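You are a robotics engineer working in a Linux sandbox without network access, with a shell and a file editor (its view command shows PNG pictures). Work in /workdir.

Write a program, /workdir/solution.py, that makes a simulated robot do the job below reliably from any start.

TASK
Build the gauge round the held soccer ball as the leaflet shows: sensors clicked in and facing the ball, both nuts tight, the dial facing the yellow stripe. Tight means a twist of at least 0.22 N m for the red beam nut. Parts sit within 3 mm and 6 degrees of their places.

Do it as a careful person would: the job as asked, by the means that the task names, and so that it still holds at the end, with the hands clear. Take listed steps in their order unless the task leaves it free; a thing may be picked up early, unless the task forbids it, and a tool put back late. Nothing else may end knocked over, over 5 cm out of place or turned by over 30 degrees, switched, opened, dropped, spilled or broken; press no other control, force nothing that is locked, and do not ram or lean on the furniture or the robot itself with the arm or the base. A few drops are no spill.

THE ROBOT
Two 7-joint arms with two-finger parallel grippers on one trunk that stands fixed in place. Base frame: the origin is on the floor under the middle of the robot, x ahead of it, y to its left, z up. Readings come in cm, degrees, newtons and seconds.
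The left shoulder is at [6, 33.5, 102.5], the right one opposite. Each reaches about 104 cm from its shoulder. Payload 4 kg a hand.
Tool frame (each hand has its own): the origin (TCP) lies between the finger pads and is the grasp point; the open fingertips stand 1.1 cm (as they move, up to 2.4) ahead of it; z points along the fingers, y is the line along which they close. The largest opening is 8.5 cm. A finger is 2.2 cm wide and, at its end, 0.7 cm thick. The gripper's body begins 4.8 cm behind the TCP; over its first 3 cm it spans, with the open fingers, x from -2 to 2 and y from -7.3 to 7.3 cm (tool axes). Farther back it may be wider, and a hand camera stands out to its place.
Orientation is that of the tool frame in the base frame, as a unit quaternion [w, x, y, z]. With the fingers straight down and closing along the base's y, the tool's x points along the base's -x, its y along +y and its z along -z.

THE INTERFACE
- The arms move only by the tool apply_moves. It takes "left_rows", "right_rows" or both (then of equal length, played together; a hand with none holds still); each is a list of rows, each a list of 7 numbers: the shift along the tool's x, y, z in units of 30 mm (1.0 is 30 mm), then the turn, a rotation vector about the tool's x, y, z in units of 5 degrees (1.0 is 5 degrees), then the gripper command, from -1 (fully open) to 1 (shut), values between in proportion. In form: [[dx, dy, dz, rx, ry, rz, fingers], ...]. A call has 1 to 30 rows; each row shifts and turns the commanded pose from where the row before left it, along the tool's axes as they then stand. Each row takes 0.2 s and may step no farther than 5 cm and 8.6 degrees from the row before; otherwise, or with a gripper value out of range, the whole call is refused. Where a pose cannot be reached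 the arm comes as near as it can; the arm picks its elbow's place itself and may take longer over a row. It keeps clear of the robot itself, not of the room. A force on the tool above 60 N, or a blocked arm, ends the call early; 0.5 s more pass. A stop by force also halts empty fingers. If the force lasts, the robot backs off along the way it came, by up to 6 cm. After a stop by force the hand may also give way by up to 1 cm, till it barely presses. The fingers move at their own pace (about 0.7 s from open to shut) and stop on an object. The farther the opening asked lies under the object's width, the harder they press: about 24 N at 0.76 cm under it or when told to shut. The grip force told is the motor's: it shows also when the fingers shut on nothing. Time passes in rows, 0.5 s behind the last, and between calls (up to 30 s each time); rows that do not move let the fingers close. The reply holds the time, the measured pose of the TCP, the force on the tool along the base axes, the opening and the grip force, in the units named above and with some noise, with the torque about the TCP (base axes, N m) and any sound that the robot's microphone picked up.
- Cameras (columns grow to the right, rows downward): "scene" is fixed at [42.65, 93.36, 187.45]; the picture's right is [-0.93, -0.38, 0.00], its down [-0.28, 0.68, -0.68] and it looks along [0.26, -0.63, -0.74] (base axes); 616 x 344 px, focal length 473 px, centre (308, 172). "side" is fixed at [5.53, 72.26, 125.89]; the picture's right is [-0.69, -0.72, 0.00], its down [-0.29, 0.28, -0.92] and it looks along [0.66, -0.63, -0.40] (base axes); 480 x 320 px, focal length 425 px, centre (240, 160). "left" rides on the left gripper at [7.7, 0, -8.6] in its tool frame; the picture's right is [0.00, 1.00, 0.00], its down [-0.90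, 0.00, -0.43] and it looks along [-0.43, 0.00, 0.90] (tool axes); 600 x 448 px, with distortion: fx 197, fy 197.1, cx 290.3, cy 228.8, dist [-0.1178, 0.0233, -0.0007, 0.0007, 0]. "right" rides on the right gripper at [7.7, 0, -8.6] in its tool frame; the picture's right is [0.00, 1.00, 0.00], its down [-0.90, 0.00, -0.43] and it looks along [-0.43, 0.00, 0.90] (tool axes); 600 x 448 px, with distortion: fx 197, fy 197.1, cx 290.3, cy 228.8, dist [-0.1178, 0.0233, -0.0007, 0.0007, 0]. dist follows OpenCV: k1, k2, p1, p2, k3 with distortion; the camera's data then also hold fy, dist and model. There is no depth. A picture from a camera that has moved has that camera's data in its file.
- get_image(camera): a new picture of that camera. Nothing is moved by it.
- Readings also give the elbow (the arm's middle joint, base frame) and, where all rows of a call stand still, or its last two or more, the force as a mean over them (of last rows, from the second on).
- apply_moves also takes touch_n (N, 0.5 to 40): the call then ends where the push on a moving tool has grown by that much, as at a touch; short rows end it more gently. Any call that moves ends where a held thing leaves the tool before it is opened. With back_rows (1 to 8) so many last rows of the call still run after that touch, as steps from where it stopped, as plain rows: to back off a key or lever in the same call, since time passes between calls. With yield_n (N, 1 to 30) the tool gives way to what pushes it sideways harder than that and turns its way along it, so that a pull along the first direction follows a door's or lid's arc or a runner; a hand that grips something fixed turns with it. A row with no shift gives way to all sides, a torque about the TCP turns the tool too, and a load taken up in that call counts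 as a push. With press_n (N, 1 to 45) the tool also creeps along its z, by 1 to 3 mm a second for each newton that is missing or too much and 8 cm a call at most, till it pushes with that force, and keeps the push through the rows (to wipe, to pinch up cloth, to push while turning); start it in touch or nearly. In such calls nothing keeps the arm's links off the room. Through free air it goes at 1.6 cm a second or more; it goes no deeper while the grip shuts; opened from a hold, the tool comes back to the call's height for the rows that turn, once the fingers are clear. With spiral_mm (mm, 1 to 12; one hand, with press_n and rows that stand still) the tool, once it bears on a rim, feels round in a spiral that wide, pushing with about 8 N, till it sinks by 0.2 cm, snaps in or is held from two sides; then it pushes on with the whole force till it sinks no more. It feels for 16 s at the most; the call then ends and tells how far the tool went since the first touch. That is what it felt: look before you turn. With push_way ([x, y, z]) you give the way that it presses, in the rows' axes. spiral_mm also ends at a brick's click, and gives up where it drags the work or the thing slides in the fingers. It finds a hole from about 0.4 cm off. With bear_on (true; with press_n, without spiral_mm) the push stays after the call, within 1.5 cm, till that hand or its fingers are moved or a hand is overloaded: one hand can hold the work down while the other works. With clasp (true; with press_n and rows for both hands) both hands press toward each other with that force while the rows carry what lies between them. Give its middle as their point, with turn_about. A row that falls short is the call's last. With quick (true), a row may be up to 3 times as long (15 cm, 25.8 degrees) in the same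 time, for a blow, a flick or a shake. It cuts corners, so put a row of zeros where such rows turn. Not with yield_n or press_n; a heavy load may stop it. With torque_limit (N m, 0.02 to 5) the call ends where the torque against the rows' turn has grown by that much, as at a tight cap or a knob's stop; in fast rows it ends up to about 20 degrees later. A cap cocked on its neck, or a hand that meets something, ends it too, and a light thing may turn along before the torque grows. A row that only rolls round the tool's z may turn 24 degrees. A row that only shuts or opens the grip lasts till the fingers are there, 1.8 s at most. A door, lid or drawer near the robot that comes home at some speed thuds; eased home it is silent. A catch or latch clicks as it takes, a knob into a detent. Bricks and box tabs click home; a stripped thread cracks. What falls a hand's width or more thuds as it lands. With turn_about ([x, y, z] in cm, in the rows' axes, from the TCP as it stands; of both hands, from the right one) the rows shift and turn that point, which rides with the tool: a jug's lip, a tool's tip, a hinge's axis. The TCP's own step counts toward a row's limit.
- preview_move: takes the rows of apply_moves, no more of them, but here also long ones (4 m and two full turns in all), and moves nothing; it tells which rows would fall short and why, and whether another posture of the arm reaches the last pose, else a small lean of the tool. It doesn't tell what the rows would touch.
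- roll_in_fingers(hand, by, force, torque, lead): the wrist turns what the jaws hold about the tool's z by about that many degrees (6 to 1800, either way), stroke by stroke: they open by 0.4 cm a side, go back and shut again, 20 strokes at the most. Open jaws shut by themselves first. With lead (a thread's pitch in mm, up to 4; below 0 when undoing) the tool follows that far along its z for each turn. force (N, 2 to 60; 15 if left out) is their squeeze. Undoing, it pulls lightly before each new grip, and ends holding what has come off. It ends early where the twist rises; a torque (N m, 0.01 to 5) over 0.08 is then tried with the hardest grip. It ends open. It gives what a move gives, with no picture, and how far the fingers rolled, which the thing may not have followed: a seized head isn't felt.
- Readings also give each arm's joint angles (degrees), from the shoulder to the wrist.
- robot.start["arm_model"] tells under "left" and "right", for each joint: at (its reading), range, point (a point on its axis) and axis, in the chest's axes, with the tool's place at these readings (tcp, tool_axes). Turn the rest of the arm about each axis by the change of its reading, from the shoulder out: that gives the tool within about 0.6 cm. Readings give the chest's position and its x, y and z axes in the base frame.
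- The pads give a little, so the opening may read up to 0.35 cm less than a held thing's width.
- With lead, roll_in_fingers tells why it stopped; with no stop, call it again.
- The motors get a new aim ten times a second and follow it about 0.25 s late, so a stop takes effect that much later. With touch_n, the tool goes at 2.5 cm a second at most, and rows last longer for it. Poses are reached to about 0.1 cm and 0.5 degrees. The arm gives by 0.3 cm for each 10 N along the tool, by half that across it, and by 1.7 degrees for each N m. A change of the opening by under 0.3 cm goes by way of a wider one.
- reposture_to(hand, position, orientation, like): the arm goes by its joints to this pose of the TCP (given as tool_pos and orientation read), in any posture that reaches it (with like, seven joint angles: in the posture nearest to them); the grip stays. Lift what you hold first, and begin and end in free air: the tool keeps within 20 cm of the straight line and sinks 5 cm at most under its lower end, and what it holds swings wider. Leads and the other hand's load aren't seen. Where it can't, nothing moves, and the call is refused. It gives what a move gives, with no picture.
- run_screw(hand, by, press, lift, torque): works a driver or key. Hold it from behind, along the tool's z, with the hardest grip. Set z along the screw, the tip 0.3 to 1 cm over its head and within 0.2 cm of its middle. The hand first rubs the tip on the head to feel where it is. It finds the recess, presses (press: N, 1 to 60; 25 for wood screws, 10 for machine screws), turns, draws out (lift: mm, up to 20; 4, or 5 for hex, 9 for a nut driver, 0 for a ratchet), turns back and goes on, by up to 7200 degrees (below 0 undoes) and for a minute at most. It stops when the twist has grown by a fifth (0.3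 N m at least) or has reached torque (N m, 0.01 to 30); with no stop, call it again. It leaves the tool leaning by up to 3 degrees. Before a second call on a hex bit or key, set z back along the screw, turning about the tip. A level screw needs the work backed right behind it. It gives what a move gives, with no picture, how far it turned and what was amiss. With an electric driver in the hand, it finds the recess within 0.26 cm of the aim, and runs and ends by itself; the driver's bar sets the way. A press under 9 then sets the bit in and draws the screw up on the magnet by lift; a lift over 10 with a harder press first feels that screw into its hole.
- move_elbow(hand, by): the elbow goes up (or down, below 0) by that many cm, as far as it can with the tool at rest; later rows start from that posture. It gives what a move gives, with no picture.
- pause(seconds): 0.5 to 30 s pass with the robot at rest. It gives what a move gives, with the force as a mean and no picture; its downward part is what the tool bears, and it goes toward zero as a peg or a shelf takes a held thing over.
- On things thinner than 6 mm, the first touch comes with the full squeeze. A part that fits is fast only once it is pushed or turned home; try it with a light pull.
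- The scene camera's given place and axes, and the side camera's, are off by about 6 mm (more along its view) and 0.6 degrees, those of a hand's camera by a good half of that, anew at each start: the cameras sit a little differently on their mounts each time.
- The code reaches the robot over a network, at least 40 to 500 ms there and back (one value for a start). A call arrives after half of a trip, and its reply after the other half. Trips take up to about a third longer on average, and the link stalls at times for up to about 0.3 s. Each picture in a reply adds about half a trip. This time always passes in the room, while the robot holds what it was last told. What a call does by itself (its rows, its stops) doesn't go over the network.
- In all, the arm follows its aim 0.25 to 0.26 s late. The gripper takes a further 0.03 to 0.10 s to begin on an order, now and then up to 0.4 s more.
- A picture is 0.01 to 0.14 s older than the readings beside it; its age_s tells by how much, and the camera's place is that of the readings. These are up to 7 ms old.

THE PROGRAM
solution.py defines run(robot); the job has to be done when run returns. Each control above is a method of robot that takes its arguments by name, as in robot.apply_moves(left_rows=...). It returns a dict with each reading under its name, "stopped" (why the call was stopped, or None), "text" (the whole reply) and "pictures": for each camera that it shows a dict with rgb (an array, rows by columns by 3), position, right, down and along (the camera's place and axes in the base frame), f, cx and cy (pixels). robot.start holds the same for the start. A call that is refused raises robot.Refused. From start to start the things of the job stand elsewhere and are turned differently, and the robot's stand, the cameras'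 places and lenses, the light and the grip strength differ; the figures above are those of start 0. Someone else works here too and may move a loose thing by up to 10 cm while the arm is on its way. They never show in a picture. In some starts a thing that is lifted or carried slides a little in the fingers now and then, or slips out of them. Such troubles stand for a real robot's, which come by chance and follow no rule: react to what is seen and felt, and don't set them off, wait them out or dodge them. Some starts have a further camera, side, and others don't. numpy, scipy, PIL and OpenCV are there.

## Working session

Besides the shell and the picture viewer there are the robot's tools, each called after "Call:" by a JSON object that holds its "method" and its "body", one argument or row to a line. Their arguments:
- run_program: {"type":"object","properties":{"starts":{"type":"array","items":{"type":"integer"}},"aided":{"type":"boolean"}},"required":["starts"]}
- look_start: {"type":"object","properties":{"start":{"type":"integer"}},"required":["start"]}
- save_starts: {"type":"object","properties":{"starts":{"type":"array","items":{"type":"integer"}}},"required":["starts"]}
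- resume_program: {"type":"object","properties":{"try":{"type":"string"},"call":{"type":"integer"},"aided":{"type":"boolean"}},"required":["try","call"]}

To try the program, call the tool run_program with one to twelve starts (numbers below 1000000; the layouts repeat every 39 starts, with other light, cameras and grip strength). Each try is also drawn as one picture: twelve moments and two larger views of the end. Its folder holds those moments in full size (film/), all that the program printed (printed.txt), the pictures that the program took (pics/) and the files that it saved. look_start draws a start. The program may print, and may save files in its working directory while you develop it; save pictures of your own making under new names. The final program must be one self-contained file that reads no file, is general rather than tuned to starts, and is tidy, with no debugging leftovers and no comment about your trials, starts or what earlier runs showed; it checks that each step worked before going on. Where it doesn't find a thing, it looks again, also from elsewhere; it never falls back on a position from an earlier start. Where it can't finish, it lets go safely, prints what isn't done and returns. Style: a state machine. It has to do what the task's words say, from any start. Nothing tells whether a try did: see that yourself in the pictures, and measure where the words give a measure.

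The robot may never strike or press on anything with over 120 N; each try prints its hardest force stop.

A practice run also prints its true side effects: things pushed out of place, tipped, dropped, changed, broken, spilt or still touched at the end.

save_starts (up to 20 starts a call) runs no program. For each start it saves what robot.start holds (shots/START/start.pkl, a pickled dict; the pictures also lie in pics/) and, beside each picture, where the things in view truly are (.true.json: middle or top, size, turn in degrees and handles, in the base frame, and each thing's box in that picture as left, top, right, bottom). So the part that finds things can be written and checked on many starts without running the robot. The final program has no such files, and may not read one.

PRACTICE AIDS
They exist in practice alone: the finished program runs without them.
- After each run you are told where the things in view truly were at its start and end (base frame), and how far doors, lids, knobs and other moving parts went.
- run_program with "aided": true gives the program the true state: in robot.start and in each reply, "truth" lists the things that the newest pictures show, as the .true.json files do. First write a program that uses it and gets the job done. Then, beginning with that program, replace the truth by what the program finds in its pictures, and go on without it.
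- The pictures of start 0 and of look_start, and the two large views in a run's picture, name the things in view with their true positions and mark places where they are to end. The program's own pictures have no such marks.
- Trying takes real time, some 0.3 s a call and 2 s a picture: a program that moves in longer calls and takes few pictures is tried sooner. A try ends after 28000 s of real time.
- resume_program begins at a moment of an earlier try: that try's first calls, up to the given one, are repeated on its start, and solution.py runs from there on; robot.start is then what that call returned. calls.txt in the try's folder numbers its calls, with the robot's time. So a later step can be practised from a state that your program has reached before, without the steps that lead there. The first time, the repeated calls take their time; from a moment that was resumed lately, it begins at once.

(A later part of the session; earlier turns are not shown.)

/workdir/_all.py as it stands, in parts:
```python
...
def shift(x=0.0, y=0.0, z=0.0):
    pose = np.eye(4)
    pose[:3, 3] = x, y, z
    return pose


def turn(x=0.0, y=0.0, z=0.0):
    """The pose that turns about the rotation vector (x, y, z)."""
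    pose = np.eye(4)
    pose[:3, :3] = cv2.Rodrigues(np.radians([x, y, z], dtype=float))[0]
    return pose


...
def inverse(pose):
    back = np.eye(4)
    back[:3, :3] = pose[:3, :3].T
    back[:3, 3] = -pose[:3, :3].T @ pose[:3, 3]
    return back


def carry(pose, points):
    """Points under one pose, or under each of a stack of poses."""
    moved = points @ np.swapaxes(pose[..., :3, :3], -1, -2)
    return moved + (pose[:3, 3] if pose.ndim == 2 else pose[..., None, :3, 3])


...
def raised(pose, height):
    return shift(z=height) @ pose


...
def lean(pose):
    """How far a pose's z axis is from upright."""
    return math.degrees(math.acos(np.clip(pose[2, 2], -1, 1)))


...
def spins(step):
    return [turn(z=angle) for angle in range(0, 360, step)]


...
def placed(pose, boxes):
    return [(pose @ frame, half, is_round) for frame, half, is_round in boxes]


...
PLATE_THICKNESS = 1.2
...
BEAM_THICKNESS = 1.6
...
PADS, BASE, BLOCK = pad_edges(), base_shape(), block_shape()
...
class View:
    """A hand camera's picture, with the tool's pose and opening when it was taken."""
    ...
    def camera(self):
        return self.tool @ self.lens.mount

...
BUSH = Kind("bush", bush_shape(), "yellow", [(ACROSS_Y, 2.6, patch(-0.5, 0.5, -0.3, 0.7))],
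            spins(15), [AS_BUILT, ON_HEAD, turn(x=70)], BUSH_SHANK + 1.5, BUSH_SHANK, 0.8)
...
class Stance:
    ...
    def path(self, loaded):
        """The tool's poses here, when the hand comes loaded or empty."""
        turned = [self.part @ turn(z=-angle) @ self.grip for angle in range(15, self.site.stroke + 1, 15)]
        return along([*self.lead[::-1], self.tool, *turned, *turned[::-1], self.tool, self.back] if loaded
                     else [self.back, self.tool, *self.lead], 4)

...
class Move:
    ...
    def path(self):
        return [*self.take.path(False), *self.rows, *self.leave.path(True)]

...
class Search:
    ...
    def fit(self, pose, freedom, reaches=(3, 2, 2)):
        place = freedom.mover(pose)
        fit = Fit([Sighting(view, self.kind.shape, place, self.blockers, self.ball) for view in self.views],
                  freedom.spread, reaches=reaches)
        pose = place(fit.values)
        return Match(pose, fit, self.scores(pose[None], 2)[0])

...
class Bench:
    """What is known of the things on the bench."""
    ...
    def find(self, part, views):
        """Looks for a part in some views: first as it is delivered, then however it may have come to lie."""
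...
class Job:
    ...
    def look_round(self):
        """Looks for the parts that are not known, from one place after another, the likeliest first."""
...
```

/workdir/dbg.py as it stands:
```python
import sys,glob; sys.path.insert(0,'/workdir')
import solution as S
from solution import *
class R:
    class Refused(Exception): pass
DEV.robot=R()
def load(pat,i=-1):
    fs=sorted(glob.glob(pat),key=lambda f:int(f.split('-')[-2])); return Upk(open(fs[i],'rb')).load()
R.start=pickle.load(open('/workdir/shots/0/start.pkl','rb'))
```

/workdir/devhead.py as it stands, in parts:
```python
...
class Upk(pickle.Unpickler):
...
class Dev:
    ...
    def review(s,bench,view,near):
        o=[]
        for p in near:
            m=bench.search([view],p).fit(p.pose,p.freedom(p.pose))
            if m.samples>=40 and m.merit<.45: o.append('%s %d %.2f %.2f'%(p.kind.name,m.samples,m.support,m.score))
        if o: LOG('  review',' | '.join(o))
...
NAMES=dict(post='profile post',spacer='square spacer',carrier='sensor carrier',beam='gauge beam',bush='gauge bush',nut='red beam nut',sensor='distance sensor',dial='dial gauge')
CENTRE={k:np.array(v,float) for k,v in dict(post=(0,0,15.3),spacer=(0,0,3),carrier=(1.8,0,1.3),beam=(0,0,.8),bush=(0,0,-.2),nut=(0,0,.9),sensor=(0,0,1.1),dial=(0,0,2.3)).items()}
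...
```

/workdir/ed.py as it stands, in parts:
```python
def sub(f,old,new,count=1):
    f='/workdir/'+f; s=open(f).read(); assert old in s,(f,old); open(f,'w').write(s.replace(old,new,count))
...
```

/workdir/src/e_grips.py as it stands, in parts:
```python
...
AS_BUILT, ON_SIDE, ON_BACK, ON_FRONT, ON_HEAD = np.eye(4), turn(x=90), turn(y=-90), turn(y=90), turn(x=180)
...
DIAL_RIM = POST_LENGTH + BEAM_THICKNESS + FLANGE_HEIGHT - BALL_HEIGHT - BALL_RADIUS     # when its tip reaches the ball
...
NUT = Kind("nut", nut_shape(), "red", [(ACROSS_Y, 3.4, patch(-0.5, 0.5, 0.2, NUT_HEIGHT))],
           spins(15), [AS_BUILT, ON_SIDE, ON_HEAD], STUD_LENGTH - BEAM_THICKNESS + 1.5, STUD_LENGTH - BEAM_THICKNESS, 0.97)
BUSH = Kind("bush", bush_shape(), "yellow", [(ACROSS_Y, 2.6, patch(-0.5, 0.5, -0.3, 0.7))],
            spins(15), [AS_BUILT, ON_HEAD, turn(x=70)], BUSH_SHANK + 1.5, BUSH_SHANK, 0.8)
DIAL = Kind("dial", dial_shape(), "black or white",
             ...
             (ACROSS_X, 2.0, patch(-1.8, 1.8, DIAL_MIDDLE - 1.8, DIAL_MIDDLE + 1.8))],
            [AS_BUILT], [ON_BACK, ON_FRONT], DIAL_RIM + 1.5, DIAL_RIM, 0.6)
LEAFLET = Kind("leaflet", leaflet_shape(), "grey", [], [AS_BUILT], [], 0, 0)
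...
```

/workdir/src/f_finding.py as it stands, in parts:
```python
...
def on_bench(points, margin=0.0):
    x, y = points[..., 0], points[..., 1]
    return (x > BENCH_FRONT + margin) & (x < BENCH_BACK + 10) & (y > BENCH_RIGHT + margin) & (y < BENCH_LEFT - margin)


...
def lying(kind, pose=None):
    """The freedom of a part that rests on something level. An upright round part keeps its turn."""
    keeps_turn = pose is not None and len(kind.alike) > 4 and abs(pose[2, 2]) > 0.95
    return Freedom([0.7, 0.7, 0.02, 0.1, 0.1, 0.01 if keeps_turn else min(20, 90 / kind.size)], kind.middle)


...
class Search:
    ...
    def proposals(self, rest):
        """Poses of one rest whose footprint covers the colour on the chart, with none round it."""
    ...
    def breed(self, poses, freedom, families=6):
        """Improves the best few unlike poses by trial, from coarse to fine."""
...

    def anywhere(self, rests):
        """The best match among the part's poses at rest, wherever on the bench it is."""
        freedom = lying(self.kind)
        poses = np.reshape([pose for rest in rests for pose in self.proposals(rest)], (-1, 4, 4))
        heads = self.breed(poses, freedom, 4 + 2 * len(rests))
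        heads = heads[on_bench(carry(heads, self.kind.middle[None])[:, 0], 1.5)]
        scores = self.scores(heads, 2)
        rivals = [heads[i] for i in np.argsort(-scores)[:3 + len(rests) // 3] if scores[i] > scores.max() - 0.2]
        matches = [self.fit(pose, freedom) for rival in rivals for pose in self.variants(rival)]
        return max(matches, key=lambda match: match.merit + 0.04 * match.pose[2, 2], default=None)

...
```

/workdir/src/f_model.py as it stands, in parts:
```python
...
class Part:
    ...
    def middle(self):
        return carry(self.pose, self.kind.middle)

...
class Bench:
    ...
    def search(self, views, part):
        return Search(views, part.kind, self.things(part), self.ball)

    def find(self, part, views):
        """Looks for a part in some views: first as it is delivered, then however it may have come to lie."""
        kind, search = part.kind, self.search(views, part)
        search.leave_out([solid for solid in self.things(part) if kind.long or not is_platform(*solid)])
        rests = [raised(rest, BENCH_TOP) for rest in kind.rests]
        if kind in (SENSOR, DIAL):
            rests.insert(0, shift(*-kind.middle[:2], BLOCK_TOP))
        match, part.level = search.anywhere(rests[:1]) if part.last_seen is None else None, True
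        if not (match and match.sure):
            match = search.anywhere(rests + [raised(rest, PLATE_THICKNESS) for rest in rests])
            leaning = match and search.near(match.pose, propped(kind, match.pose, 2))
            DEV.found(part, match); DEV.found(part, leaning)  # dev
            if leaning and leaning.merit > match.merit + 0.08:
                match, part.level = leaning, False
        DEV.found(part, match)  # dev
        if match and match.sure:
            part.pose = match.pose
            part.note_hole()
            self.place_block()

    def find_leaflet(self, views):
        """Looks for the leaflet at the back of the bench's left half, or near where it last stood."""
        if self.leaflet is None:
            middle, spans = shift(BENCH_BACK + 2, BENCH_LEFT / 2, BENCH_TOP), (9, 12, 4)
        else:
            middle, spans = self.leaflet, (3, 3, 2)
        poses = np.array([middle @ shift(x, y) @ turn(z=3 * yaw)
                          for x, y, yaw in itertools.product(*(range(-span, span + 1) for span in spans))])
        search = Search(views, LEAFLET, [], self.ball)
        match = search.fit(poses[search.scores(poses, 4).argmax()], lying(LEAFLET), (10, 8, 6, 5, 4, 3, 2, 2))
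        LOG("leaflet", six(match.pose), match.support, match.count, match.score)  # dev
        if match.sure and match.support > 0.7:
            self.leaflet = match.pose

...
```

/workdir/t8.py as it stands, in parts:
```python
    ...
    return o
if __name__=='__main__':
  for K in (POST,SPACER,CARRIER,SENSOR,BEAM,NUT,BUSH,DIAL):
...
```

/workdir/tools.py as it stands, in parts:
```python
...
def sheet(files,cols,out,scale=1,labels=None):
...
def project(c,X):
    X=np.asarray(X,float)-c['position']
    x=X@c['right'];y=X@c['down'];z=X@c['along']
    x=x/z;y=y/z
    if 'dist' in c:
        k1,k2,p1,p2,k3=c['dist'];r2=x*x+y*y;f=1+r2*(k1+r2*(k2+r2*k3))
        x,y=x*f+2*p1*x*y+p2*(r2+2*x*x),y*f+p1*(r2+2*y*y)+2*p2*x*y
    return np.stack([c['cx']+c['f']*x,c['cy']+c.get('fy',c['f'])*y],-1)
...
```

```bash
cd /workdir; cat > e1.py <<'E'
from ed import *
sub('src/e_grips.py','STUD_LENGTH - BEAM_THICKNESS, 0.97)','STUD_LENGTH - BEAM_THICKNESS, 1.05)')
sub('src/e_grips.py','[AS_BUILT, ON_HEAD, turn(x=70)]','[AS_BUILT, ON_SIDE, ON_HEAD, turn(x=70)]')
sub('src/e_grips.py','[AS_BUILT], [ON_BACK, ON_FRONT], DIAL_RIM','[AS_BUILT], [ON_BACK, ON_FRONT, turn(x=73)], DIAL_RIM')
sub('src/f_finding.py','''    def anywhere(self, rests):
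        """The best match among the part's poses at rest, wherever on the bench it is."""
        freedom = lying(self.kind)
        poses = np.reshape([pose for rest in rests for pose in self.proposals(rest)], (-1, 4, 4))
        heads = self.breed(poses, freedom, 4 + 2 * len(rests))
        heads = heads[on_bench(carry(heads, self.kind.middle[None])[:, 0], 1.5)]
        scores = self.scores(heads, 2)
        rivals = [heads[i] for i in np.argsort(-scores)[:3 + len(rests) // 3] if scores[i] > scores.max() - 0.2]
''','''    def among(self, poses, rests):
        """The best match that grows out of some rough poses, which stand for so many ways to rest."""
        freedom = lying(self.kind)
        heads = self.breed(np.reshape(poses, (-1, 4, 4)), freedom, 4 + 2 * rests)
        heads = heads[on_bench(carry(heads, self.kind.middle[None])[:, 0], 1.5)]
        scores = self.scores(heads, 2)
        rivals = [heads[i] for i in np.argsort(-scores)[:3 + rests // 3] if scores[i] > scores.max() - 0.2]
''')
sub('src/f_model.py','''        match, part.level = search.anywhere(rests[:1]) if part.last_seen is None else None, True
        if not (match and match.sure):
            match = search.anywhere(rests + [raised(rest, PLATE_THICKNESS) for rest in rests])
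''','''        match, part.level = search.among(search.proposals(rests[0]), 1) if part.last_seen is None else None, True
        if not (match and match.sure):
            poses = [pose for rest in rests for pose in search.proposals(rest)]
            match = search.among(poses + self.on_platforms(search), 2 * len(rests))
''')
sub('src/f_model.py','''    def find_leaflet(self''','''    def on_platforms(self, search):
        """Rough poses in which the part of a search may rest on the plate or on the block."""
        kind, poses = search.kind, []
        for frame, half, _ in [placed(pose, shape.boxes)[0] for pose, shape in ((self.base, BASE), (self.block, BLOCK))
                               if pose is not None]:
            poses += [pose for rest in kind.rests for pose in search.proposals(raised(rest, frame[2, 3] + half[2]))
                      if (np.abs(carry(inverse(frame) @ pose, kind.middle)) < half + kind.size / 4)[:2].all()]
        return poses

    def find_leaflet(self''')
E
python3 e1.py; grep -n "anywhere" src/*.py *.py | grep -v "^sol\|^e1" | cut -c1-100; python3 build.py dev; for s in 35 38 42 43; do echo == $s; grep -n "INJECT \(bush\|dial\)\|SETBACK\|found \(bush\|dial\)" runs/030_start$s/log.txt | awk '/INJECT (bush|dial)/{p=1} p' | cut -c1-140 | head -12; ls runs/030_start$s/ | grep look_round | tr '\n' ' '; done
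```

```text
_all.py:1632:    def anywhere(self, rests):
_all.py:1799:        match, part.level = search.anywhere(rests[:1]) if part.last_seen is None else N
_all.py:1801:            match = search.anywhere(rests + [raised(rest, PLATE_THICKNESS) for rest in 
t10.py:22:            m=Search(VV[:2],K,boxes,ball).anywhere(rests)
t_mc.py:1:"""t_mc.py KIND seed n [mode]: random rest/place; plans till the seat. mode 'far' = anywhe
== 35
2071:INJECT bush 22 25 [ 68.04  -6.98 109.5 ]
2073:SETBACK INJECTED at [ 68.  -7. 109.]
2093:  found bush [ 71.1 -10.  103.6] lean 7 yaw -0 sup 0.52 n 50 sc 0.16 true [64.6, 8.6, 75.3] tilt 90
2094:  found bush [64.3  8.8 76.4] lean 0 yaw -103 sup 0.62 n 60 sc 0.76 true [64.6, 8.6, 75.3] tilt 90
2095:  found bush [64.4  8.8 75.7] lean 13 yaw -104 sup 0.75 n 78 sc 0.80 true [64.6, 8.6, 75.3] tilt 90
2096:  found bush [64.4  8.8 75.7] lean 13 yaw -104 sup 0.75 n 78 sc 0.80 true [64.6, 8.6, 75.3] tilt 90
2119:SETBACK something has been moved
2136:  found bush [ 71.7  -9.9 104.4] lean 0 yaw -0 sup 0.00 n 0 sc 0.00 true [64.6, 8.6, 75.3] tilt 90
2137:  found bush [64.5  8.6 75.2] lean 0 yaw 106 sup 0.53 n 52 sc 0.55 true [64.6, 8.6, 75.3] tilt 90
2138:  found bush [64.4  8.7 74.5] lean 18 yaw 109 sup 0.54 n 62 sc 0.62 true [64.6, 8.6, 75.3] tilt 90
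2139:  found bush [64.5  8.6 75.2] lean 0 yaw 106 sup 0.53 n 52 sc 0.55 true [64.6, 8.6, 75.3] tilt 90
2156:SETBACK something has been moved
st_1007-2038.1-236-look_round.pkl st_1017-2061.5-241-look_round.pkl st_1081-2208.7-272-look_round.pkl st_231-523.5-93-look_round.pkl st_250-563.7-99-look_round.pkl st_49-63.0-2-look_round.pkl st_528-1219.2-185-look_round.pkl st_587-1315.9-190-look_round.pkl st_652-1423.9-195-look_round.pkl st_716-1532.6-200-look_round.pkl st_785-1650.8-205-look_round.pkl st_865-1774.5-208-look_round.pkl st_90-177.2-23-look_round.pkl st_950-1927.2-220-look_round.pkl st_971-1964.3-225-look_round.pkl st_987-1995.0-230-look_round.pkl == 38
1256:INJECT bush 21 23 [ 69.29  -8.9  109.6 ]
1258:SETBACK INJECTED at [ 69.  -9. 110.]
1272:  found bush [ 71.1  -9.6 103.9] lean 8 yaw -0 sup 0.41 n 39 sc 0.16 true [60.3, -68.7, 75.3] tilt 90
1273:  found bush [ 60.3 -67.2  76.4] lean 70 yaw 178 sup 0.64 n 70 sc 0.74 true [60.3, -68.7, 75.3] tilt 90
1274:  found bush [ 60.3 -67.3  76.4] lean 76 yaw -179 sup 0.67 n 84 sc 0.72 true [60.3, -68.7, 75.3] tilt 90
1275:  found bush [ 60.3 -67.2  76.4] lean 70 yaw 178 sup 0.64 n 70 sc 0.74 true [60.3, -68.7, 75.3] tilt 90
1301:SETBACK something has been moved
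1315:  found bush [ 71.7  -9.6 104.4] lean 0 yaw -0 sup 0.00 n 0 sc 0.00 true [60.3, -68.7, 75.3] tilt 90
1316:  found bush [ 60.4 -68.4  75.2] lean 0 yaw -57 sup 0.49 n 51 sc 0.60 true [60.3, -68.7, 75.3] tilt 90
1317:  found bush [ 60.5 -68.4  75. ] lean 13 yaw -57 sup 0.62 n 69 sc 0.60 true [60.3, -68.7, 75.3] tilt 90
1318:  found bush [ 60.4 -68.4  75.2] lean 0 yaw -57 sup 0.49 n 51 sc 0.60 true [60.3, -68.7, 75.3] tilt 90
1340:SETBACK something has been moved
st_180-356.6-69-look_round.pkl st_362-725.9-153-look_round.pkl st_409-811.6-174-look_round.pkl st_45-46.1-2-look_round.pkl st_505-1083.3-193-look_round.pkl st_702-1556.2-215-look_round.pkl st_721-1589.1-220-look_round.pkl st_739-1621.2-225-look_round.pkl st_763-1661.5-230-look_round.pkl st_787-1700.7-235-look_round.pkl st_811-1740.8-240-look_round.pkl st_83-145.2-23-look_round.pkl st_834-1778.1-245-look_round.pkl st_850-1824.5-251-look_round.pkl == 42
1180:INJECT bush 15 24 [ 62.57   1.57 103.92]
1182:SETBACK INJECTED at [ 63.   2. 104.]
1205:  found bush [ 71.8 -10.  104.2] lean 5 yaw 0 sup 0.30 n 25 sc 0.13 true [55.3, 3.6, 75.3] tilt 90
1206:  found bush [55.7  3.7 75.2] lean 0 yaw 15 sup 0.89 n 82 sc 0.73 true [55.3, 3.6, 75.3] tilt 90
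1207:  found bush [55.6  3.6 74.7] lean 9 yaw 15 sup 0.91 n 84 sc 0.71 true [55.3, 3.6, 75.3] tilt 90
1208:  found bush [55.7  3.7 75.2] lean 0 yaw 15 sup 0.89 n 82 sc 0.73 true [55.3, 3.6, 75.3] tilt 90
1228:SETBACK something has been moved
1243:  found bush [ 71.7  -9.8 104.4] lean 0 yaw 0 sup 0.00 n 0 sc 0.00 true [55.3, 3.6, 75.3] tilt 90
1244:  found bush [55.2  3.5 75.2] lean 0 yaw 138 sup 0.45 n 49 sc 0.58 true [55.3, 3.6, 75.3] tilt 90
1245:  found bush [55.   3.4 75. ] lean 12 yaw 138 sup 0.50 n 57 sc 0.50 true [55.3, 3.6, 75.3] tilt 90
1246:  found bush [55.2  3.5 75.2] lean 0 yaw 138 sup 0.45 n 49 sc 0.58 true [55.3, 3.6, 75.3] tilt 90
1280:SETBACK something has been moved
st_1030-2175.2-298-look_round.pkl st_1030-2175.2-302-look_round.pkl st_169-337.1-67-look_round.pkl st_325-654.0-135-look_round.pkl st_348-695.6-141-look_round.pkl st_418-823.1-174-look_round.pkl st_47-49.6-2-look_round.pkl st_655-1443.8-223-look_round.pkl st_677-1486.4-228-look_round.pkl st_701-1533.8-233-look_round.pkl st_724-1585.2-238-look_round.pkl st_745-1623.2-243-look_round.pkl st_762-1654.8-248-look_round.pkl st_77-136.4-20-look_round.pkl st_787-1703.3-253-look_round.pkl st_847-1812.4-274-look_round.pkl st_877-1877.5-278-look_round.pkl st_931-1992.7-282-look_round.pkl st_931-1992.7-286-look_round.pkl st_981-2080.2-290-look_round.pkl st_981-2080.2-294-look_round.pkl == 43
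1296:INJECT bush 27 29 [ 69.97  -8.28 109.61]
1298:SETBACK INJECTED at [ 70.  -8. 110.]
1317:  found bush [ 71.5  -9.6 104.4] lean 1 yaw 0 sup 0.28 n 31 sc 0.12 true [53.4, 11.8, 75.2] tilt 180
1318:  found bush [53.5 11.9 75.2] lean 0 yaw -26 sup 0.89 n 85 sc 0.78 true [53.4, 11.8, 75.2] tilt 180
1319:  found bush [53.4 12.  74.6] lean 1 yaw -26 sup 0.90 n 86 sc 0.78 true [53.4, 11.8, 75.2] tilt 180
1320:  found bush [53.5 11.9 75.2] lean 0 yaw -26 sup 0.89 n 85 sc 0.78 true [53.4, 11.8, 75.2] tilt 180
1343:SETBACK something has been moved
1369:  found bush [ 71.6  -8.9 103.6] lean 17 yaw -0 sup 1.00 n 3 sc 0.02 true [53.4, 11.8, 75.2] tilt 180
1370:  found bush [53.5 12.  75.2] lean 0 yaw 57 sup 0.73 n 71 sc 0.67 true [53.4, 11.8, 75.2] tilt 180
1371:  found bush [53.3 12.1 74.7] lean 9 yaw 57 sup 0.86 n 79 sc 0.66 true [53.4, 11.8, 75.2] tilt 180
1372:  found bush [53.5 12.  75.2] lean 0 yaw 57 sup 0.73 n 71 sc 0.67 true [53.4, 11.8, 75.2] tilt 180
1392:SETBACK something has been moved
st_193-359.4-59-look_round.pkl st_308-608.6-103-look_round.pkl st_371-734.9-124-look_round.pkl st_48-58.1-2-look_round.pkl st_739-1662.8-221-look_round.pkl st_760-1706.1-226-look_round.pkl st_783-1758.6-231-look_round.pkl st_804-1800.3-238-look_round.pkl st_83-159.8-23-look_round.pkl st_839-1909.3-262-look_round.pkl st_839-1909.3-266-look_round.pkl st_850-1983.9-272-look_round.pkl st_870-2078.8-287-look_round.pkl 
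```

```bash
cd /workdir; cat dev.py; cat devlog.py; cat t_mc.py; cat fk.sh fr.sh; sed -n 1,120p src/c_vision.py
```

```text
import sys,glob,os
from devlog import *
_src=''.join(open(f).read() for f in sorted(glob.glob('/workdir/src/[a-y]_*.py')))
exec(compile(_src,'/workdir/_all.py','exec'),globals())
open('/workdir/_all.py','w').write(_src)
from tools import *
def tool_of(o,h):
    q=o[h+'_orientation']; T=np.eye(4); T[:3,:3]=Rotation.from_quat([*q[1:],q[0]]).as_matrix(); T[:3,3]=o[h+'_tool_pos']; return T
def overlay(sightings,values,scale=3,pad=15,size=None,gam=0.75):
    v=sightings[0].view
    allp=np.concatenate([s.pixels(values,s.points) for s in sightings if len(s.points)])
    lo=np.maximum(allp.min(0)-pad,0).astype(int); hi=np.minimum(allp.max(0)+pad,v.lens.size).astype(int)
    if size: scale=size/max(hi-lo)
    im=cv2.resize((255*(v.smooth[lo[1]:hi[1],lo[0]:hi[0]]/255)**gam).astype(np.uint8),None,fx=scale,fy=scale,interpolation=cv2.INTER_CUBIC)
    for s in sightings:
        if not len(s.points): continue
        m=s.misses(values)
        for p,e,w in zip(s.pixels(values,s.points),m,s.weights):
            q=(p-lo+0.5)*scale-0.5
            cv2.circle(im,(int(round(q[0])),int(round(q[1]))),1,(0,255,0) if abs(e)<0.6 and w>0.15 else ((255,0,0) if w>0.15 else (0,128,255)),-1)
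    return im
class DimSighting(Sighting):
    """shape rebuilt from values"""
    def __init__(s,view,make,idx,place,**k):
        s.make,s.idx,s.cache=make,idx,{}
        super().__init__(view,None,place,**k)
    def shp(s,values):
        k=tuple(np.round(values[s.idx],6))
        if k not in s.cache: s.cache[k]=s.make(*k)
        return s.cache[k]
    def measure(s,values,reach):
        s.shape=s.shp(values); s.sel=s.pick(values); s.cur=None; Sighting.measure(s,values,reach)
    def misses(s,values):
        sh=s.shp(values); assert len(sh.points)==len(s.shape.points)
        return ((s.pixels(values,sh.points[s.sel])-s.found)*s.normals).sum(1)
class FixedShape(Shape):
    def __init__(s,n): super().__init__(); s.n=n
    def edge(s,a,b,*r):
        L=np.linalg.norm(np.subtract(a,b)); s.spacing=L/s.n; Shape.edge(s,a,b,*r)
def true_parts(things):
    out=[]
    for t in things:
        c=t['centre']; n=t['name']; y=t['yaw']; z0,z1=t['foot_top_z']; T=shift(c[0],c[1],z0)@turn(z=y)
        if n=='profile post': out.append((POST,shift(*c)@turn(z=y)@turn(x=-t['tilt'])@shift(z=-15.3)))
        if n=='square spacer': out.append((SPACER,T))
        if n=='sensor carrier': out.append((CARRIER,T@shift(-1.8)))
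        if n=='gauge beam': out.append((BEAM,T))
        if n=='gauge bush': out.append((BUSH,T@shift(z=1.4)))
        if n=='red beam nut': out.append((NUT,T))
        if n=='distance sensor': out.append((SENSOR,T@shift(z=1.0)))
        if n=='dial gauge': out.append((DIAL,T@turn(z=90)@shift(z=3.6)))
    return out

def load_view(run,n,lens=None):
    d=pickle.load(open(f'/workdir/runs/{run}/p{n:04d}.pkl','rb')); p=d['pic']; p['rgb']=cv2.imread(f'/workdir/runs/{run}/p{n:04d}.png')[...,::-1].copy()
    if lens is None:
        lens=Lens(p,camera_pose(p)@inverse(d['given'])); lens.mount=d['mount']; lens.wood=d['wood']
    v=View(p,lens,d['opening']); v.d=d; return v
def show(v,kind,pose,size=400,pad=20,**k):
    s=Sighting(v,kind.shape,lambda x:pose,**k); s.measure(None,2)
    return overlay([s],None,size=size,pad=pad) if len(s.points) else np.zeros((10,10,3),np.uint8)
import pickle,time,os,re
import numpy as np
from scipy.spatial.transform import Rotation
np.set_printoptions(precision=2,suppress=True,linewidth=250)
class Log:
    def __init__(s): s.f=None; s.n=0; s.pics=0; s.t=0; s.tag=''; s.truth=None
    def __call__(s,*a):
        if s.f is None: s.f=open('log.txt' if '/runs/' in os.getcwd() else '/dev/stdout','a')
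        print(*[('%.2f'%x if isinstance(x,float) else x) for x in a],file=s.f,flush=True)
    def call(s,arm,control,k,o):
        s.n+=1; h=arm.hand; s.t=o['time']
        g={a:(np.round(b,2).tolist()) for a,b in k.items() if not a.endswith('rows') and a not in('hand','position','orientation','like','push_way','turn_about')}
        n=len(k.get(h+'_rows',[])); extra=[l for l in o['text'].split('\n') if not re.match(r'(time|left|right|chest|stopped|truth)',l)]
        s(f"  #{s.n} t{o['time']} {h[0]} {control[:5]}{n or ''} {g or ''} p{np.array(o[h+'_tool_pos'])} F{o.get(h+'_mean force',o[h+'_wrist_force'])} T{o[h+'_wrist_torque']} w{o[h+'_gripper_width']}/{o[h+'_grasp_force']} J{np.round(o[h+'_joint angles']).astype(int).tolist()}",(o['stopped'] or '').replace('the commanded pose','cp')[:170],'|'.join(extra)[:300])
    def picture(s,arm,p,o={}):
        s.truth=o.get('truth')
        s.n+=1; s.pics+=1
        q={k:v for k,v in p.items() if k!='rgb'}
        import cv2
        cv2.imwrite(f'p{s.n:04d}.png',np.asarray(p['rgb'])[...,::-1])
        pickle.dump(dict(pic=q,hand=arm.hand,opening=arm.opening,given=arm.lens.given,mount=arm.lens.mount,wood=arm.lens.wood,held=arm.held,tag=s.tag,truth=s.truth),open(f'p{s.n:04d}.pkl','wb'))
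        s(f"  #{s.n} picture {arm.hand}")
LOG=Log()
def desc(T):
    z=T[:3,2]; return 'p%s yaw%.0f pitch%.0f %s'%(T[:3,3].round(1),np.degrees(np.arctan2(z[1],z[0])),np.degrees(np.arccos(np.clip(-z[2],-1,1))),'camup' if T[2,0]>0 else 'camdown')
def six(T): return '%s%s'%(T[:3,3].round(2),np.degrees(Rotation.from_matrix(T[:3,:3]).as_rotvec()).round(1))
"""t_mc.py KIND seed n [mode]: random rest/place; plans till the seat. mode 'far' = anywhere"""
import sys,pickle,os,time,numpy as np,resource
os.makedirs('/tmp/mv_start0',exist_ok=True); os.chdir('/tmp/mv_start0'); sys.path.insert(0,'/workdir'); sys.path.insert(0,'/tmp/mvsol')
import solution as S, tools
from solution import *
S.LOG.f=open('/dev/null','w')
K=getattr(S,sys.argv[1]); rng=np.random.default_rng(int(sys.argv[2]))
class R:
    class Refused(Exception): pass
def make(L):
    r=R(); r.start=pickle.load(open(f'/workdir/shots/{L}/start.pkl','rb')); job=Job(r); DEV.start=L
    job.bench.base=shift(71.83,-9.81,75.2); DEV.fill(job); job.bench.leaflet=shift(float(os.environ.get("LX",98)),25,74); return job
fixed=eval(sys.argv[4]) if len(sys.argv)>4 else None
for it in range(int(sys.argv[3])):
    L=rng.integers(39); job=make(L); b=job.bench
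    steps=[s for s in job.steps if s.kind is K]; step=steps[-1]
    same=[p for p in b.parts if p.kind is K]; part=same[rng.integers(len(same))]
    for s in job.steps:
        if s is step: break
        p=next(p for p in b.parts if p.kind is s.kind and not p.built and p is not part); p.pose=b.base@s.seat; p.built=s.done=True
    for _ in range(300):
        ri=rng.integers(len(K.rests)); x,y,yaw=rng.uniform(53,102),rng.uniform(-62,40),rng.uniform(0,360)
        if fixed: x,y,yaw,ri=fixed[it]
        T=shift(x,y,74)@turn(z=yaw)@K.rests[ri]
        if on_bench(carry(T,K.balls[:,:3]),0.5).all() and Room(b.things(part),[*b.ball,11]).tool_gaps(T[None],K.balls)[0]>(-0.5 if fixed else 0.3): break
    else: continue
    part.pose=T; job.step=step; t=time.process_time(); res=[]
    try:
        for n in range(8):
            job.plan(); m=job.move; res.append('%s%s %.1f [%s > %s]'%(job.arm.hand[0],'F' if m.loose else '',m.cost,desc(m.take.tool).split(']')[1],desc(m.leave.tool).split(']')[1]))
            if job.final: break
            part.pose=m.leave.part; res[-1]+=' -> %s lean %.0f'%(part.middle[:2].round(),lean(part.pose))
        else: res.append('LOOP')
    except Setback as e: res.append('NOWAY')
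    print(K.name,L,'(%.0f,%.0f,%.0f,%d)'%(x,y,yaw,ri),' | '.join(res),'%.0fs %dMB'%(time.process_time()-t,resource.getrusage(0).ru_maxrss//1000),flush=True)
# fk.sh starts...
export OPENBLAS_NUM_THREADS=1
cp /workdir/solution.py /tmp/fsol/solution.py 2>/dev/null || (mkdir -p /tmp/fsol; cp /workdir/solution.py /tmp/fsol/)
printf '%s\n' "$@" | xargs -P ${P:-2} -I{} sh -c 'timeout 1500 python3 /workdir/fake.py {} > /tmp/fsol/out{}.txt 2>&1'
for i in "$@"; do echo "--- $i: $(tail -2 /tmp/fsol/out$i.txt | tr '\n' ' ') repos $(grep -c ' repos' /tmp/f_start$i/log.txt) $(grep 'robot time' /tmp/f_start$i/log.txt)"; grep -h "^plan\|SETB\|SHORT" /tmp/f_start$i/log.txt | awk '/SETB|SHORT|False/{print;f=1;next} f||$6>0.9{print} {f=0}' | cut -c1-170; done


# --------------------------------------------------------------------------- pictures

GRID = 3    # masks are worked out for every third pixel


def camera_pose(picture):
    pose = np.eye(4)
    axes = np.array([picture["right"], picture["down"], picture["along"]], float).T
    pose[:3, :3] = Rotation.from_matrix(axes).as_matrix()
    pose[:3, 3] = picture["position"]
    return pose


def read_pixels(image, pixels):
    """The image's values at pixel places of any array shape (rows, columns, 2)."""
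    pixels = pixels.astype(np.float32)
    return cv2.remap(image, pixels[..., 0], pixels[..., 1], cv2.INTER_LINEAR, borderMode=cv2.BORDER_REPLICATE)


class View:
    """A hand camera's picture, with the tool's pose and opening when it was taken."""

    def __init__(self, picture, lens, opening):
        self.lens, self.opening = lens, opening
        self.tool = camera_pose(picture) @ inverse(lens.given)
        self.smooth = cv2.GaussianBlur(np.asarray(picture["rgb"], np.float32), (0, 0), 0.6)
        self.gripper = Solids(gripper_boxes(opening))
        self.maps = {}

    @property
    def camera(self):
        return self.tool @ self.lens.mount

    def project(self, points):
        """Pixels of points in the base frame, and which of them fall in the picture."""
        return self.lens.project(carry(inverse(self.camera), points))

    def in_plain_sight(self, points, blockers=None, ball=None):
        """Which points are in the picture and behind neither gripper, blockers nor ball."""
        eye = self.camera[:3, 3]
        seen = self.project(points)[1]
        seen &= ~self.gripper.hide(carry(inverse(self.tool), points), self.lens.mount[:3, 3], 0.12)
        if blockers is not None:
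            seen &= ~blockers.hide(points, eye, 0.0)
        if ball is not None:
            way = eye - points
            share = np.clip(((ball - points) * way).sum(1) / (way * way).sum(1), 0, 1)
            seen &= np.linalg.norm(points + way * share[:, None] - ball, axis=1) > BALL_RADIUS + 0.2
        return seen

    def on_level(self, pixels, height):
        """Where the rays through pixels come down to a height."""
        rays = self.lens.rays(pixels) @ self.camera[:3, :3].T
        eye = self.camera[:3, 3]
        return eye + rays * ((height - eye[2]) / np.minimum(rays[:, 2], -1e-3))[:, None]

    def open_pixels(self, boxes=(), ball=None):
        """1 where a pixel shows neither the gripper nor one of the boxes nor the ball."""
        hidden = self.lens.gripper_mask(round(self.opening, 1)).copy()
        rays, eye = self.lens.grid @ self.camera[:3, :3].T, self.camera[:3, 3]
        for solid in boxes:
            way = solid[0][:3, 3] - eye
            near = rays @ way > math.sqrt(max(way @ way - solid[1] @ solid[1], 0))
            hidden[near] |= Solids([solid]).hide(eye + 200 * rays[near], eye, 0.0)
        if ball is not None:
            hidden |= rays @ (ball - eye) > math.sqrt(max((ball - eye) @ (ball - eye) - BALL_RADIUS ** 2, 0))
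        hidden = hidden.reshape(-1, len(range(1, self.lens.size[0], GRID))).astype(np.uint8)
        hidden = cv2.dilate(cv2.resize(hidden, None, fx=GRID, fy=GRID, interpolation=cv2.INTER_NEAREST), np.ones((3, 3)))
        shown = np.zeros(self.smooth.shape[:2], np.float32)
        height, width = np.minimum(shown.shape, hidden.shape) - 3
        shown[3:height, 3:width] = 1 - hidden[3:height, 3:width]
        return shown

    def tints(self):
        """Per pixel: log brightness, redness and yellowness."""
        logs = np.log(cv2.GaussianBlur(self.smooth, (0, 0), 0.67) + 6)
        return np.dstack([logs.mean(2), logs[..., 0] - logs[..., 1], logs[..., 1] - logs[..., 2]])

    def likeness(self, colour):
        """Per pixel, from 0 to 1, how well it matches a colour, judged against the bench's wood."""
        if colour not in self.maps:
            light, red, yellow = np.moveaxis(self.tints() - self.lens.wood, 2, 0)
            self.maps[colour] = COLOURS[colour](light, red, yellow).astype(np.float32)
        return self.maps[colour]


COLOURS = {
    "blue": lambda light, red, yellow: ramp(-red - yellow, 0.75, 1.15),
    "orange": lambda light, red, yellow: ramp(red, 0.15, 0.33) * ramp(yellow - 0.3 * red, -0.2, -0.02),
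    "red": lambda light, red, yellow: ramp(red, 0.12, 0.3) * ramp(0.3 * red - yellow, 0.15, 0.35),
    "yellow": lambda light, red, yellow: ramp(yellow - red, 0.12, 0.32) * ramp(-red, -0.3, -0.15),
    "grey": lambda light, red, yellow: ramp(-red - yellow, 0.2, 0.45) * ramp(red + yellow, -1.2, -0.9),
    "black": lambda light, red, yellow: ramp(-light, 0.5, 1.0),
    "pale": lambda light, red, yellow: ramp(light, -0.7, -0.3) * ramp(-red - yellow, 0.05, 0.25),
    "black or white": lambda light, red, yellow: ramp(-light, 0.5, 1.0) + ramp(light, 0.25, 0.4) * ramp(-red - yellow, 0.2, 0.4),
}


class Lens:
    """A hand camera: its optics, its place on the gripper and the colour that it gives wood."""

    def __init__(self, picture, tool):
        self.given = inverse(tool) @ camera_pose(picture)
        self.mount = self.given
        self.focal = np.array([picture["f"], picture.get("fy", picture["f"])], float)
        self.centre = np.array([picture["cx"], picture["cy"]], float)
        self.distortion = np.array(picture.get("dist", np.zeros(5)), float)
        self.size = np.array(np.shape(picture["rgb"])[1::-1])
        self.wood = None
        columns, rows = np.meshgrid(*(np.arange(1, size, GRID) for size in self.size))
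        self.grid = self.rays(np.c_[columns.ravel(), rows.ravel()])

    @functools.lru_cache(32)
    def gripper_mask(self, opening):
        """Which rays of the grid meet the camera's own gripper."""
        eye = self.mount[:3, 3]
        return Solids(gripper_boxes(opening)).hide(eye + 200 * self.grid @ self.mount[:3, :3].T, eye, 0.15)
```

```bash
cd /workdir; cat > t_lr.py <<'E'
"""t_lr.py kinds runs-glob [parity]: re-run Bench.find on logged look_round views"""
from dbg import *
import os
S.LOG.f=open('/dev/null','w')
def lv(run,n,job):
    d=pickle.load(open(f'{run}/p{n:04d}.pkl','rb')); p=d['pic']; p['rgb']=cv2.imread(f'{run}/p{n:04d}.png')[...,::-1].copy()
    v=View(p,job.arms[d['hand']].lens,d['opening']); v.d=d; v.n=n; return v
def cases(kinds,pat):
    for run in sorted(glob.glob('/workdir/runs/'+pat)):
        pics=sorted(int(f[-8:-4]) for f in glob.glob(run+'/p????.pkl')); seen=set()
        for f in sorted(glob.glob(run+'/st_*look_round.pkl'),key=lambda f:int(f.split('-')[-2])):
            n=int(os.path.basename(f)[3:].split('-')[0])
            if n in seen: continue
            ns=[]
            for k in pics:
                if k>n:
                    d=pickle.load(open(f'{run}/p{k:04d}.pkl','rb'))
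                    if not d['tag'].endswith('look_round'): break
                    ns.append(k); tag=d['tag']
            if not ns or not any(k in tag for k in kinds): continue
            job=Upk(open(f,'rb')).load(); job.bench.__dict__.setdefault('leaflet',None)
            lost=[p for p in job.bench.parts if p.pose is None and p.kind.name in kinds]
            if lost: seen.add(n); yield run,ns,job,lost[0]
if __name__=='__main__':
  for i,(run,ns,job,part) in enumerate(cases(sys.argv[1].split(','),sys.argv[2])):
    if len(sys.argv)>3 and i%2!=int(sys.argv[3]): continue
    if len(ns)>8: continue
    V=[lv(run,n,job) for n in ns[-4:]]; t=time.process_time()
    job.bench.find(part,V); T=V[-1].d['truth']; T=T['things'] if isinstance(T,dict) else T or []
    T=[t for t in T if t['name']==NAMES[part.kind.name]]
    if part.pose is None: print(run[-11:],ns,part.kind.name,'none',[(t['centre'],t['tilt']) for t in T]); continue
    c=carry(part.pose,CENTRE[part.kind.name]); tr=min(T,key=lambda t:np.linalg.norm(t['centre']-c)) if T else dict(centre=c*0,tilt=0)
    m=job.bench.search(V,part).fit(part.pose,part.freedom(part.pose))
    bad=np.linalg.norm(c-tr['centre'])>0.7 or abs(lean(part.pose)-tr['tilt'])>12
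    print(run[-11:],ns,part.kind.name,c.round(1),'%.0f'%lean(part.pose),'true',tr['centre'],tr['tilt'],'%.2f %.2f'%(m.support,m.score),'%.0fs'%(time.process_time()-t),'BAD'*bool(bad),flush=True)
E
export OPENBLAS_NUM_THREADS=1; (timeout 500 python3 t_lr.py bush,dial,sensor '030*' 0 > o0.txt 2>&1 &  timeout 500 python3 t_lr.py bush,dial,sensor '030*' 1 > o1.txt 2>&1; wait); sort o0.txt o1.txt | cut -c1-150
```

```text
030_start34 [765, 768] dial [ 71.1 -37.3  75. ] 90 true [71.2, -37.4, 75.0] 90 0.80 0.65 3s 
030_start35 [1022, 1025] bush [64.4  8.5 75.2] 89 true [64.6, 8.6, 75.3] 90 0.88 0.65 2s 
030_start35 [1085, 1088] dial [ 86.9 -28.1  75. ] 90 true [86.9, -28.0, 75.0] 90 0.79 0.60 3s 
030_start35 [958, 961] bush [64.3  8.9 75.2] 0 true [64.6, 8.6, 75.3] 90 0.64 0.80 2s BAD
030_start35 [977, 980] bush [64.4  8.5 75.3] 90 true [64.6, 8.6, 75.3] 90 0.85 0.64 2s 
030_start35 [994, 997] bush [64.4  8.6 75.3] 90 true [64.6, 8.6, 75.3] 90 0.85 0.63 2s 
030_start38 [706, 709] bush [ 60.2 -68.4  75.1] 70 true [60.3, -68.7, 75.3] 90 0.61 0.76 1s BAD
030_start38 [725, 728] bush [ 60.4 -68.4  75.2] 0 true [60.3, -68.7, 75.3] 90 0.50 0.60 1s BAD
030_start38 [749, 752] bush [ 60.4 -68.4  75.2] 0 true [60.3, -68.7, 75.3] 90 0.52 0.59 1s BAD
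030_start38 [773, 776] bush [ 60.3 -68.5  75.3] 90 true [60.3, -68.7, 75.3] 90 0.90 0.64 1s 
030_start38 [797, 800] bush [ 60.4 -68.4  75.2] 0 true [60.3, -68.7, 75.3] 90 0.46 0.59 1s BAD
030_start38 [821, 824] bush [ 60.5 -68.4  75.1] 11 true [60.3, -68.7, 75.3] 90 0.63 0.60 2s BAD
030_start38 [842, 845] bush none [([60.3, -68.7, 75.3], 90)]
030_start40 [280, 283] sensor [ 61.4 -31.9  74.8] 90 true [61.4, -32.0, 74.9] 90 0.91 0.86 3s 
030_start40 [640, 647] dial [ 88.9 -48.5  75. ] 90 true [89.0, -48.7, 75.0] 90 0.88 0.82 3s 
030_start42 [334, 337] sensor [61.7  5.4 74.8] 90 true [61.8, 5.3, 74.9] 90 0.93 0.82 3s 
030_start42 [665, 668] bush [55.7  3.6 75.2] 0 true [55.3, 3.6, 75.3] 90 0.89 0.74 2s BAD
030_start42 [681, 684] bush [55.2  3.6 75.3] 89 true [55.3, 3.6, 75.3] 90 0.89 0.63 2s 
030_start42 [712, 715] bush [55.2  3.5 75.2] 0 true [55.3, 3.6, 75.3] 90 0.45 0.51 2s BAD
030_start42 [734, 737, 740] bush [55.3  3.5 75.2] 0 true [55.3, 3.6, 75.3] 90 0.49 0.57 2s BAD
030_start42 [749, 752] bush [55.2  3.4 75.2] 0 true [55.3, 3.6, 75.3] 90 0.45 0.58 2s BAD
030_start42 [775, 778] bush none [([55.3, 3.6, 75.3], 90)]
030_start42 [791, 794] bush [55.2  3.6 75.3] 87 true [55.3, 3.6, 75.3] 90 0.95 0.64 1s 
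030_start43 [375, 378] sensor [ 77.2 -34.4  74.8] 90 true [77.3, -34.5, 74.9] 90 0.78 0.79 3s 
030_start43 [746, 749] bush [53.5 11.9 75.2] 0 true [53.4, 11.8, 75.2] 180 0.88 0.78 1s BAD
030_start43 [771, 774] bush [53.5 12.  75.2] 0 true [53.4, 11.8, 75.2] 180 0.70 0.67 2s BAD
030_start43 [787, 790] bush [53.3 12.  75.2] 180 true [53.4, 11.8, 75.2] 180 0.65 0.74 2s 
030_start43 [808, 811] bush [53.5 12.1 75.2] 180 true [53.6, 11.9, 75.2] 180 0.70 0.75 2s 
030_start43 [843, 846] bush [68.1 23.3 74.6] 162 true [68.1, 23.0, 75.2] 180 0.69 0.65 1s BAD
030_start43 [874, 877] bush [68.  23.3 74.5] 164 true [0. 0. 0.] 0 0.80 0.59 2s BAD
030_start48 [337, 340] sensor [ 57.6 -42.9  76.1] 0 true [57.5, -41.4, 79.4] 90 0.61 0.57 3s BAD
030_start48 [370, 373] sensor [ 57.2 -41.9  79.4] 90 true [57.2, -41.4, 79.4] 90 0.68 0.60 3s 
030_start48 [385, 388, 391, 394, 397, 400] sensor [ 57.3 -40.8  79.4] 90 true [57.2, -41.4, 79.4] 90 0.76 0.57 5s 
030_start48 [391, 394, 397, 400] sensor [ 57.3 -40.8  79.3] 90 true [57.2, -41.4, 79.4] 90 0.76 0.59 5s 
030_start48 [397, 400] sensor [ 57.3 -40.9  79.3] 90 true [57.2, -41.4, 79.4] 90 0.73 0.57 3s 
030_start48 [408, 411, 414, 417] sensor [ 57.3 -40.8  79.4] 90 true [57.2, -41.4, 79.4] 90 0.73 0.59 5s 
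030_start48 [414, 417] sensor [ 57.2 -41.8  79.3] 90 true [57.2, -41.4, 79.4] 90 0.71 0.59 3s 
030_start48 [780, 783] dial [ 60.8 -29.7  75. ] 90 true [60.6, -29.6, 75.1] 85 0.78 0.50 3s 
```

```bash
cd /workdir; cat > t_b.py <<'E'
from t_lr import *
import tools
ims=[];labs=[]
for i,(run,ns,job,part) in enumerate(cases(['bush'],'030*')):
    if len(ns)>8: continue
    V=[lv(run,n,job) for n in ns[-4:]]
    T=V[-1].d['truth']; T=T['things'] if isinstance(T,dict) else T or []
    T=[t for t in T if t['name']==NAMES['bush']]
    if not T: continue
    c=np.array(T[0]['centre']); s=job.bench.search(V,part); o=[]
    t=time.process_time()
    for r,rest in enumerate(BUSH.rests):
        ms=[]
        for sp in spins(30) if r%2 else [np.eye(4)]:
            P=shift(c[0]+.2,c[1]-.2,74)@sp@rest; ms.append(s.fit(P,lying(BUSH,P),(4,3,2,2)))
        m=max(ms,key=lambda m:m.merit); o.append('%.2f/%.2f n%d'%(m.support,m.score,m.count))
    print(run[-2:],ns,T[0]['tilt'],' | '.join(o),'d',[round(np.linalg.norm(v.camera[:3,3]-c)) for v in V],'%.1f'%(time.process_time()-t))
    if ns[0] in (958,665,746,771,787,843):
        for v in V:
            x,y=v.project(c[None])[0][0].astype(int); ims.append(cv2.resize(v.smooth[max(y-24,0):y+24,max(x-24,0):x+24].astype(np.uint8),(200,200),interpolation=cv2.INTER_CUBIC)); labs.append('%d %d'%(v.n,T[0]['tilt']))
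tools.sheet(ims,6,'o.png',labels=labs)
E
export OPENBLAS_NUM_THREADS=1; timeout 500 python3 t_b.py
```

```text
35 [958, 961] 90 0.76/0.58 n74 | 0.71/0.58 n92 | 0.78/0.65 n105 | 0.73/0.67 n97 d [56, 52] 0.4
35 [977, 980] 90 0.45/0.46 n45 | 0.72/0.47 n94 | 0.63/0.39 n86 | 0.63/0.55 n76 d [25, 27] 0.4
35 [994, 997] 90 0.49/0.47 n48 | 0.71/0.48 n90 | 0.65/0.41 n85 | 0.65/0.56 n83 d [25, 27] 0.4
35 [1022, 1025] 90 0.54/0.46 n53 | 0.66/0.51 n87 | 0.68/0.42 n91 | 0.68/0.58 n82 d [25, 27] 0.4
38 [706, 709] 90 0.51/0.66 n78 | 0.71/0.69 n106 | 0.52/0.59 n93 | 0.62/0.67 n88 d [85, 94] 0.5
38 [725, 728] 90 0.58/0.43 n55 | 0.84/0.61 n85 | 0.55/0.48 n65 | 0.63/0.47 n77 d [35, 37] 0.4
38 [749, 752] 90 0.53/0.40 n46 | 0.82/0.61 n78 | 0.47/0.45 n55 | 0.62/0.48 n72 d [36, 37] 0.4
38 [773, 776] 90 0.63/0.40 n59 | 0.87/0.63 n78 | 0.36/0.42 n44 | 0.56/0.55 n59 d [36, 37] 0.4
38 [797, 800] 90 0.53/0.37 n46 | 0.85/0.66 n81 | 0.49/0.45 n55 | 0.64/0.49 n75 d [36, 37] 0.4
38 [821, 824] 90 0.53/0.48 n51 | 0.88/0.63 n89 | 0.50/0.46 n62 | 0.58/0.58 n60 d [36, 37] 0.4
38 [842, 845] 90 0.57/0.42 n43 | 0.91/0.59 n78 | 0.46/0.44 n48 | 0.63/0.49 n58 d [36, 37] 0.4
42 [665, 668] 90 0.85/0.75 n78 | 0.89/0.55 n102 | 0.67/0.71 n97 | 0.80/0.62 n110 d [53, 55] 0.6
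42 [681, 684] 90 0.42/0.58 n46 | 0.89/0.62 n116 | 0.50/0.49 n79 | 0.55/0.50 n80 d [25, 31] 0.5
42 [712, 715] 90 0.49/0.53 n53 | 0.91/0.61 n114 | 0.51/0.49 n80 | 0.63/0.53 n98 d [25, 31] 0.6
42 [734, 737, 740] 90 0.44/0.60 n68 | 0.92/0.64 n180 | 0.50/0.60 n116 | 0.68/0.62 n162 d [25, 31, 41] 0.8
42 [749, 752] 90 0.43/0.55 n47 | 0.93/0.60 n121 | 0.47/0.51 n74 | 0.59/0.47 n77 d [25, 31] 0.6
42 [775, 778] 90 0.42/0.56 n46 | 0.88/0.61 n114 | 0.44/0.49 n69 | 0.56/0.54 n87 d [25, 31] 0.6
42 [791, 794] 90 0.40/0.57 n44 | 0.94/0.63 n121 | 0.46/0.48 n72 | 0.55/0.46 n73 d [25, 31] 0.4
43 [746, 749] 180 0.90/0.75 n86 | 0.83/0.57 n106 | 0.68/0.72 n107 | 0.72/0.63 n97 d [59, 54] 0.4
43 [771, 774] 180 0.67/0.64 n66 | 0.66/0.43 n82 | 0.64/0.57 n99 | 0.62/0.54 n96 d [27, 42] 0.5
43 [787, 790] 180 0.64/0.67 n62 | 0.66/0.49 n95 | 0.69/0.57 n107 | 0.69/0.57 n108 d [27, 42] 0.6
43 [808, 811] 180 0.74/0.67 n73 | 0.60/0.55 n89 | 0.64/0.55 n98 | 0.65/0.56 n100 d [27, 42] 0.6
43 [843, 846] 180 0.52/0.51 n53 | 0.55/0.44 n87 | 0.62/0.50 n100 | 0.57/0.44 n77 d [31, 28] 0.5
```

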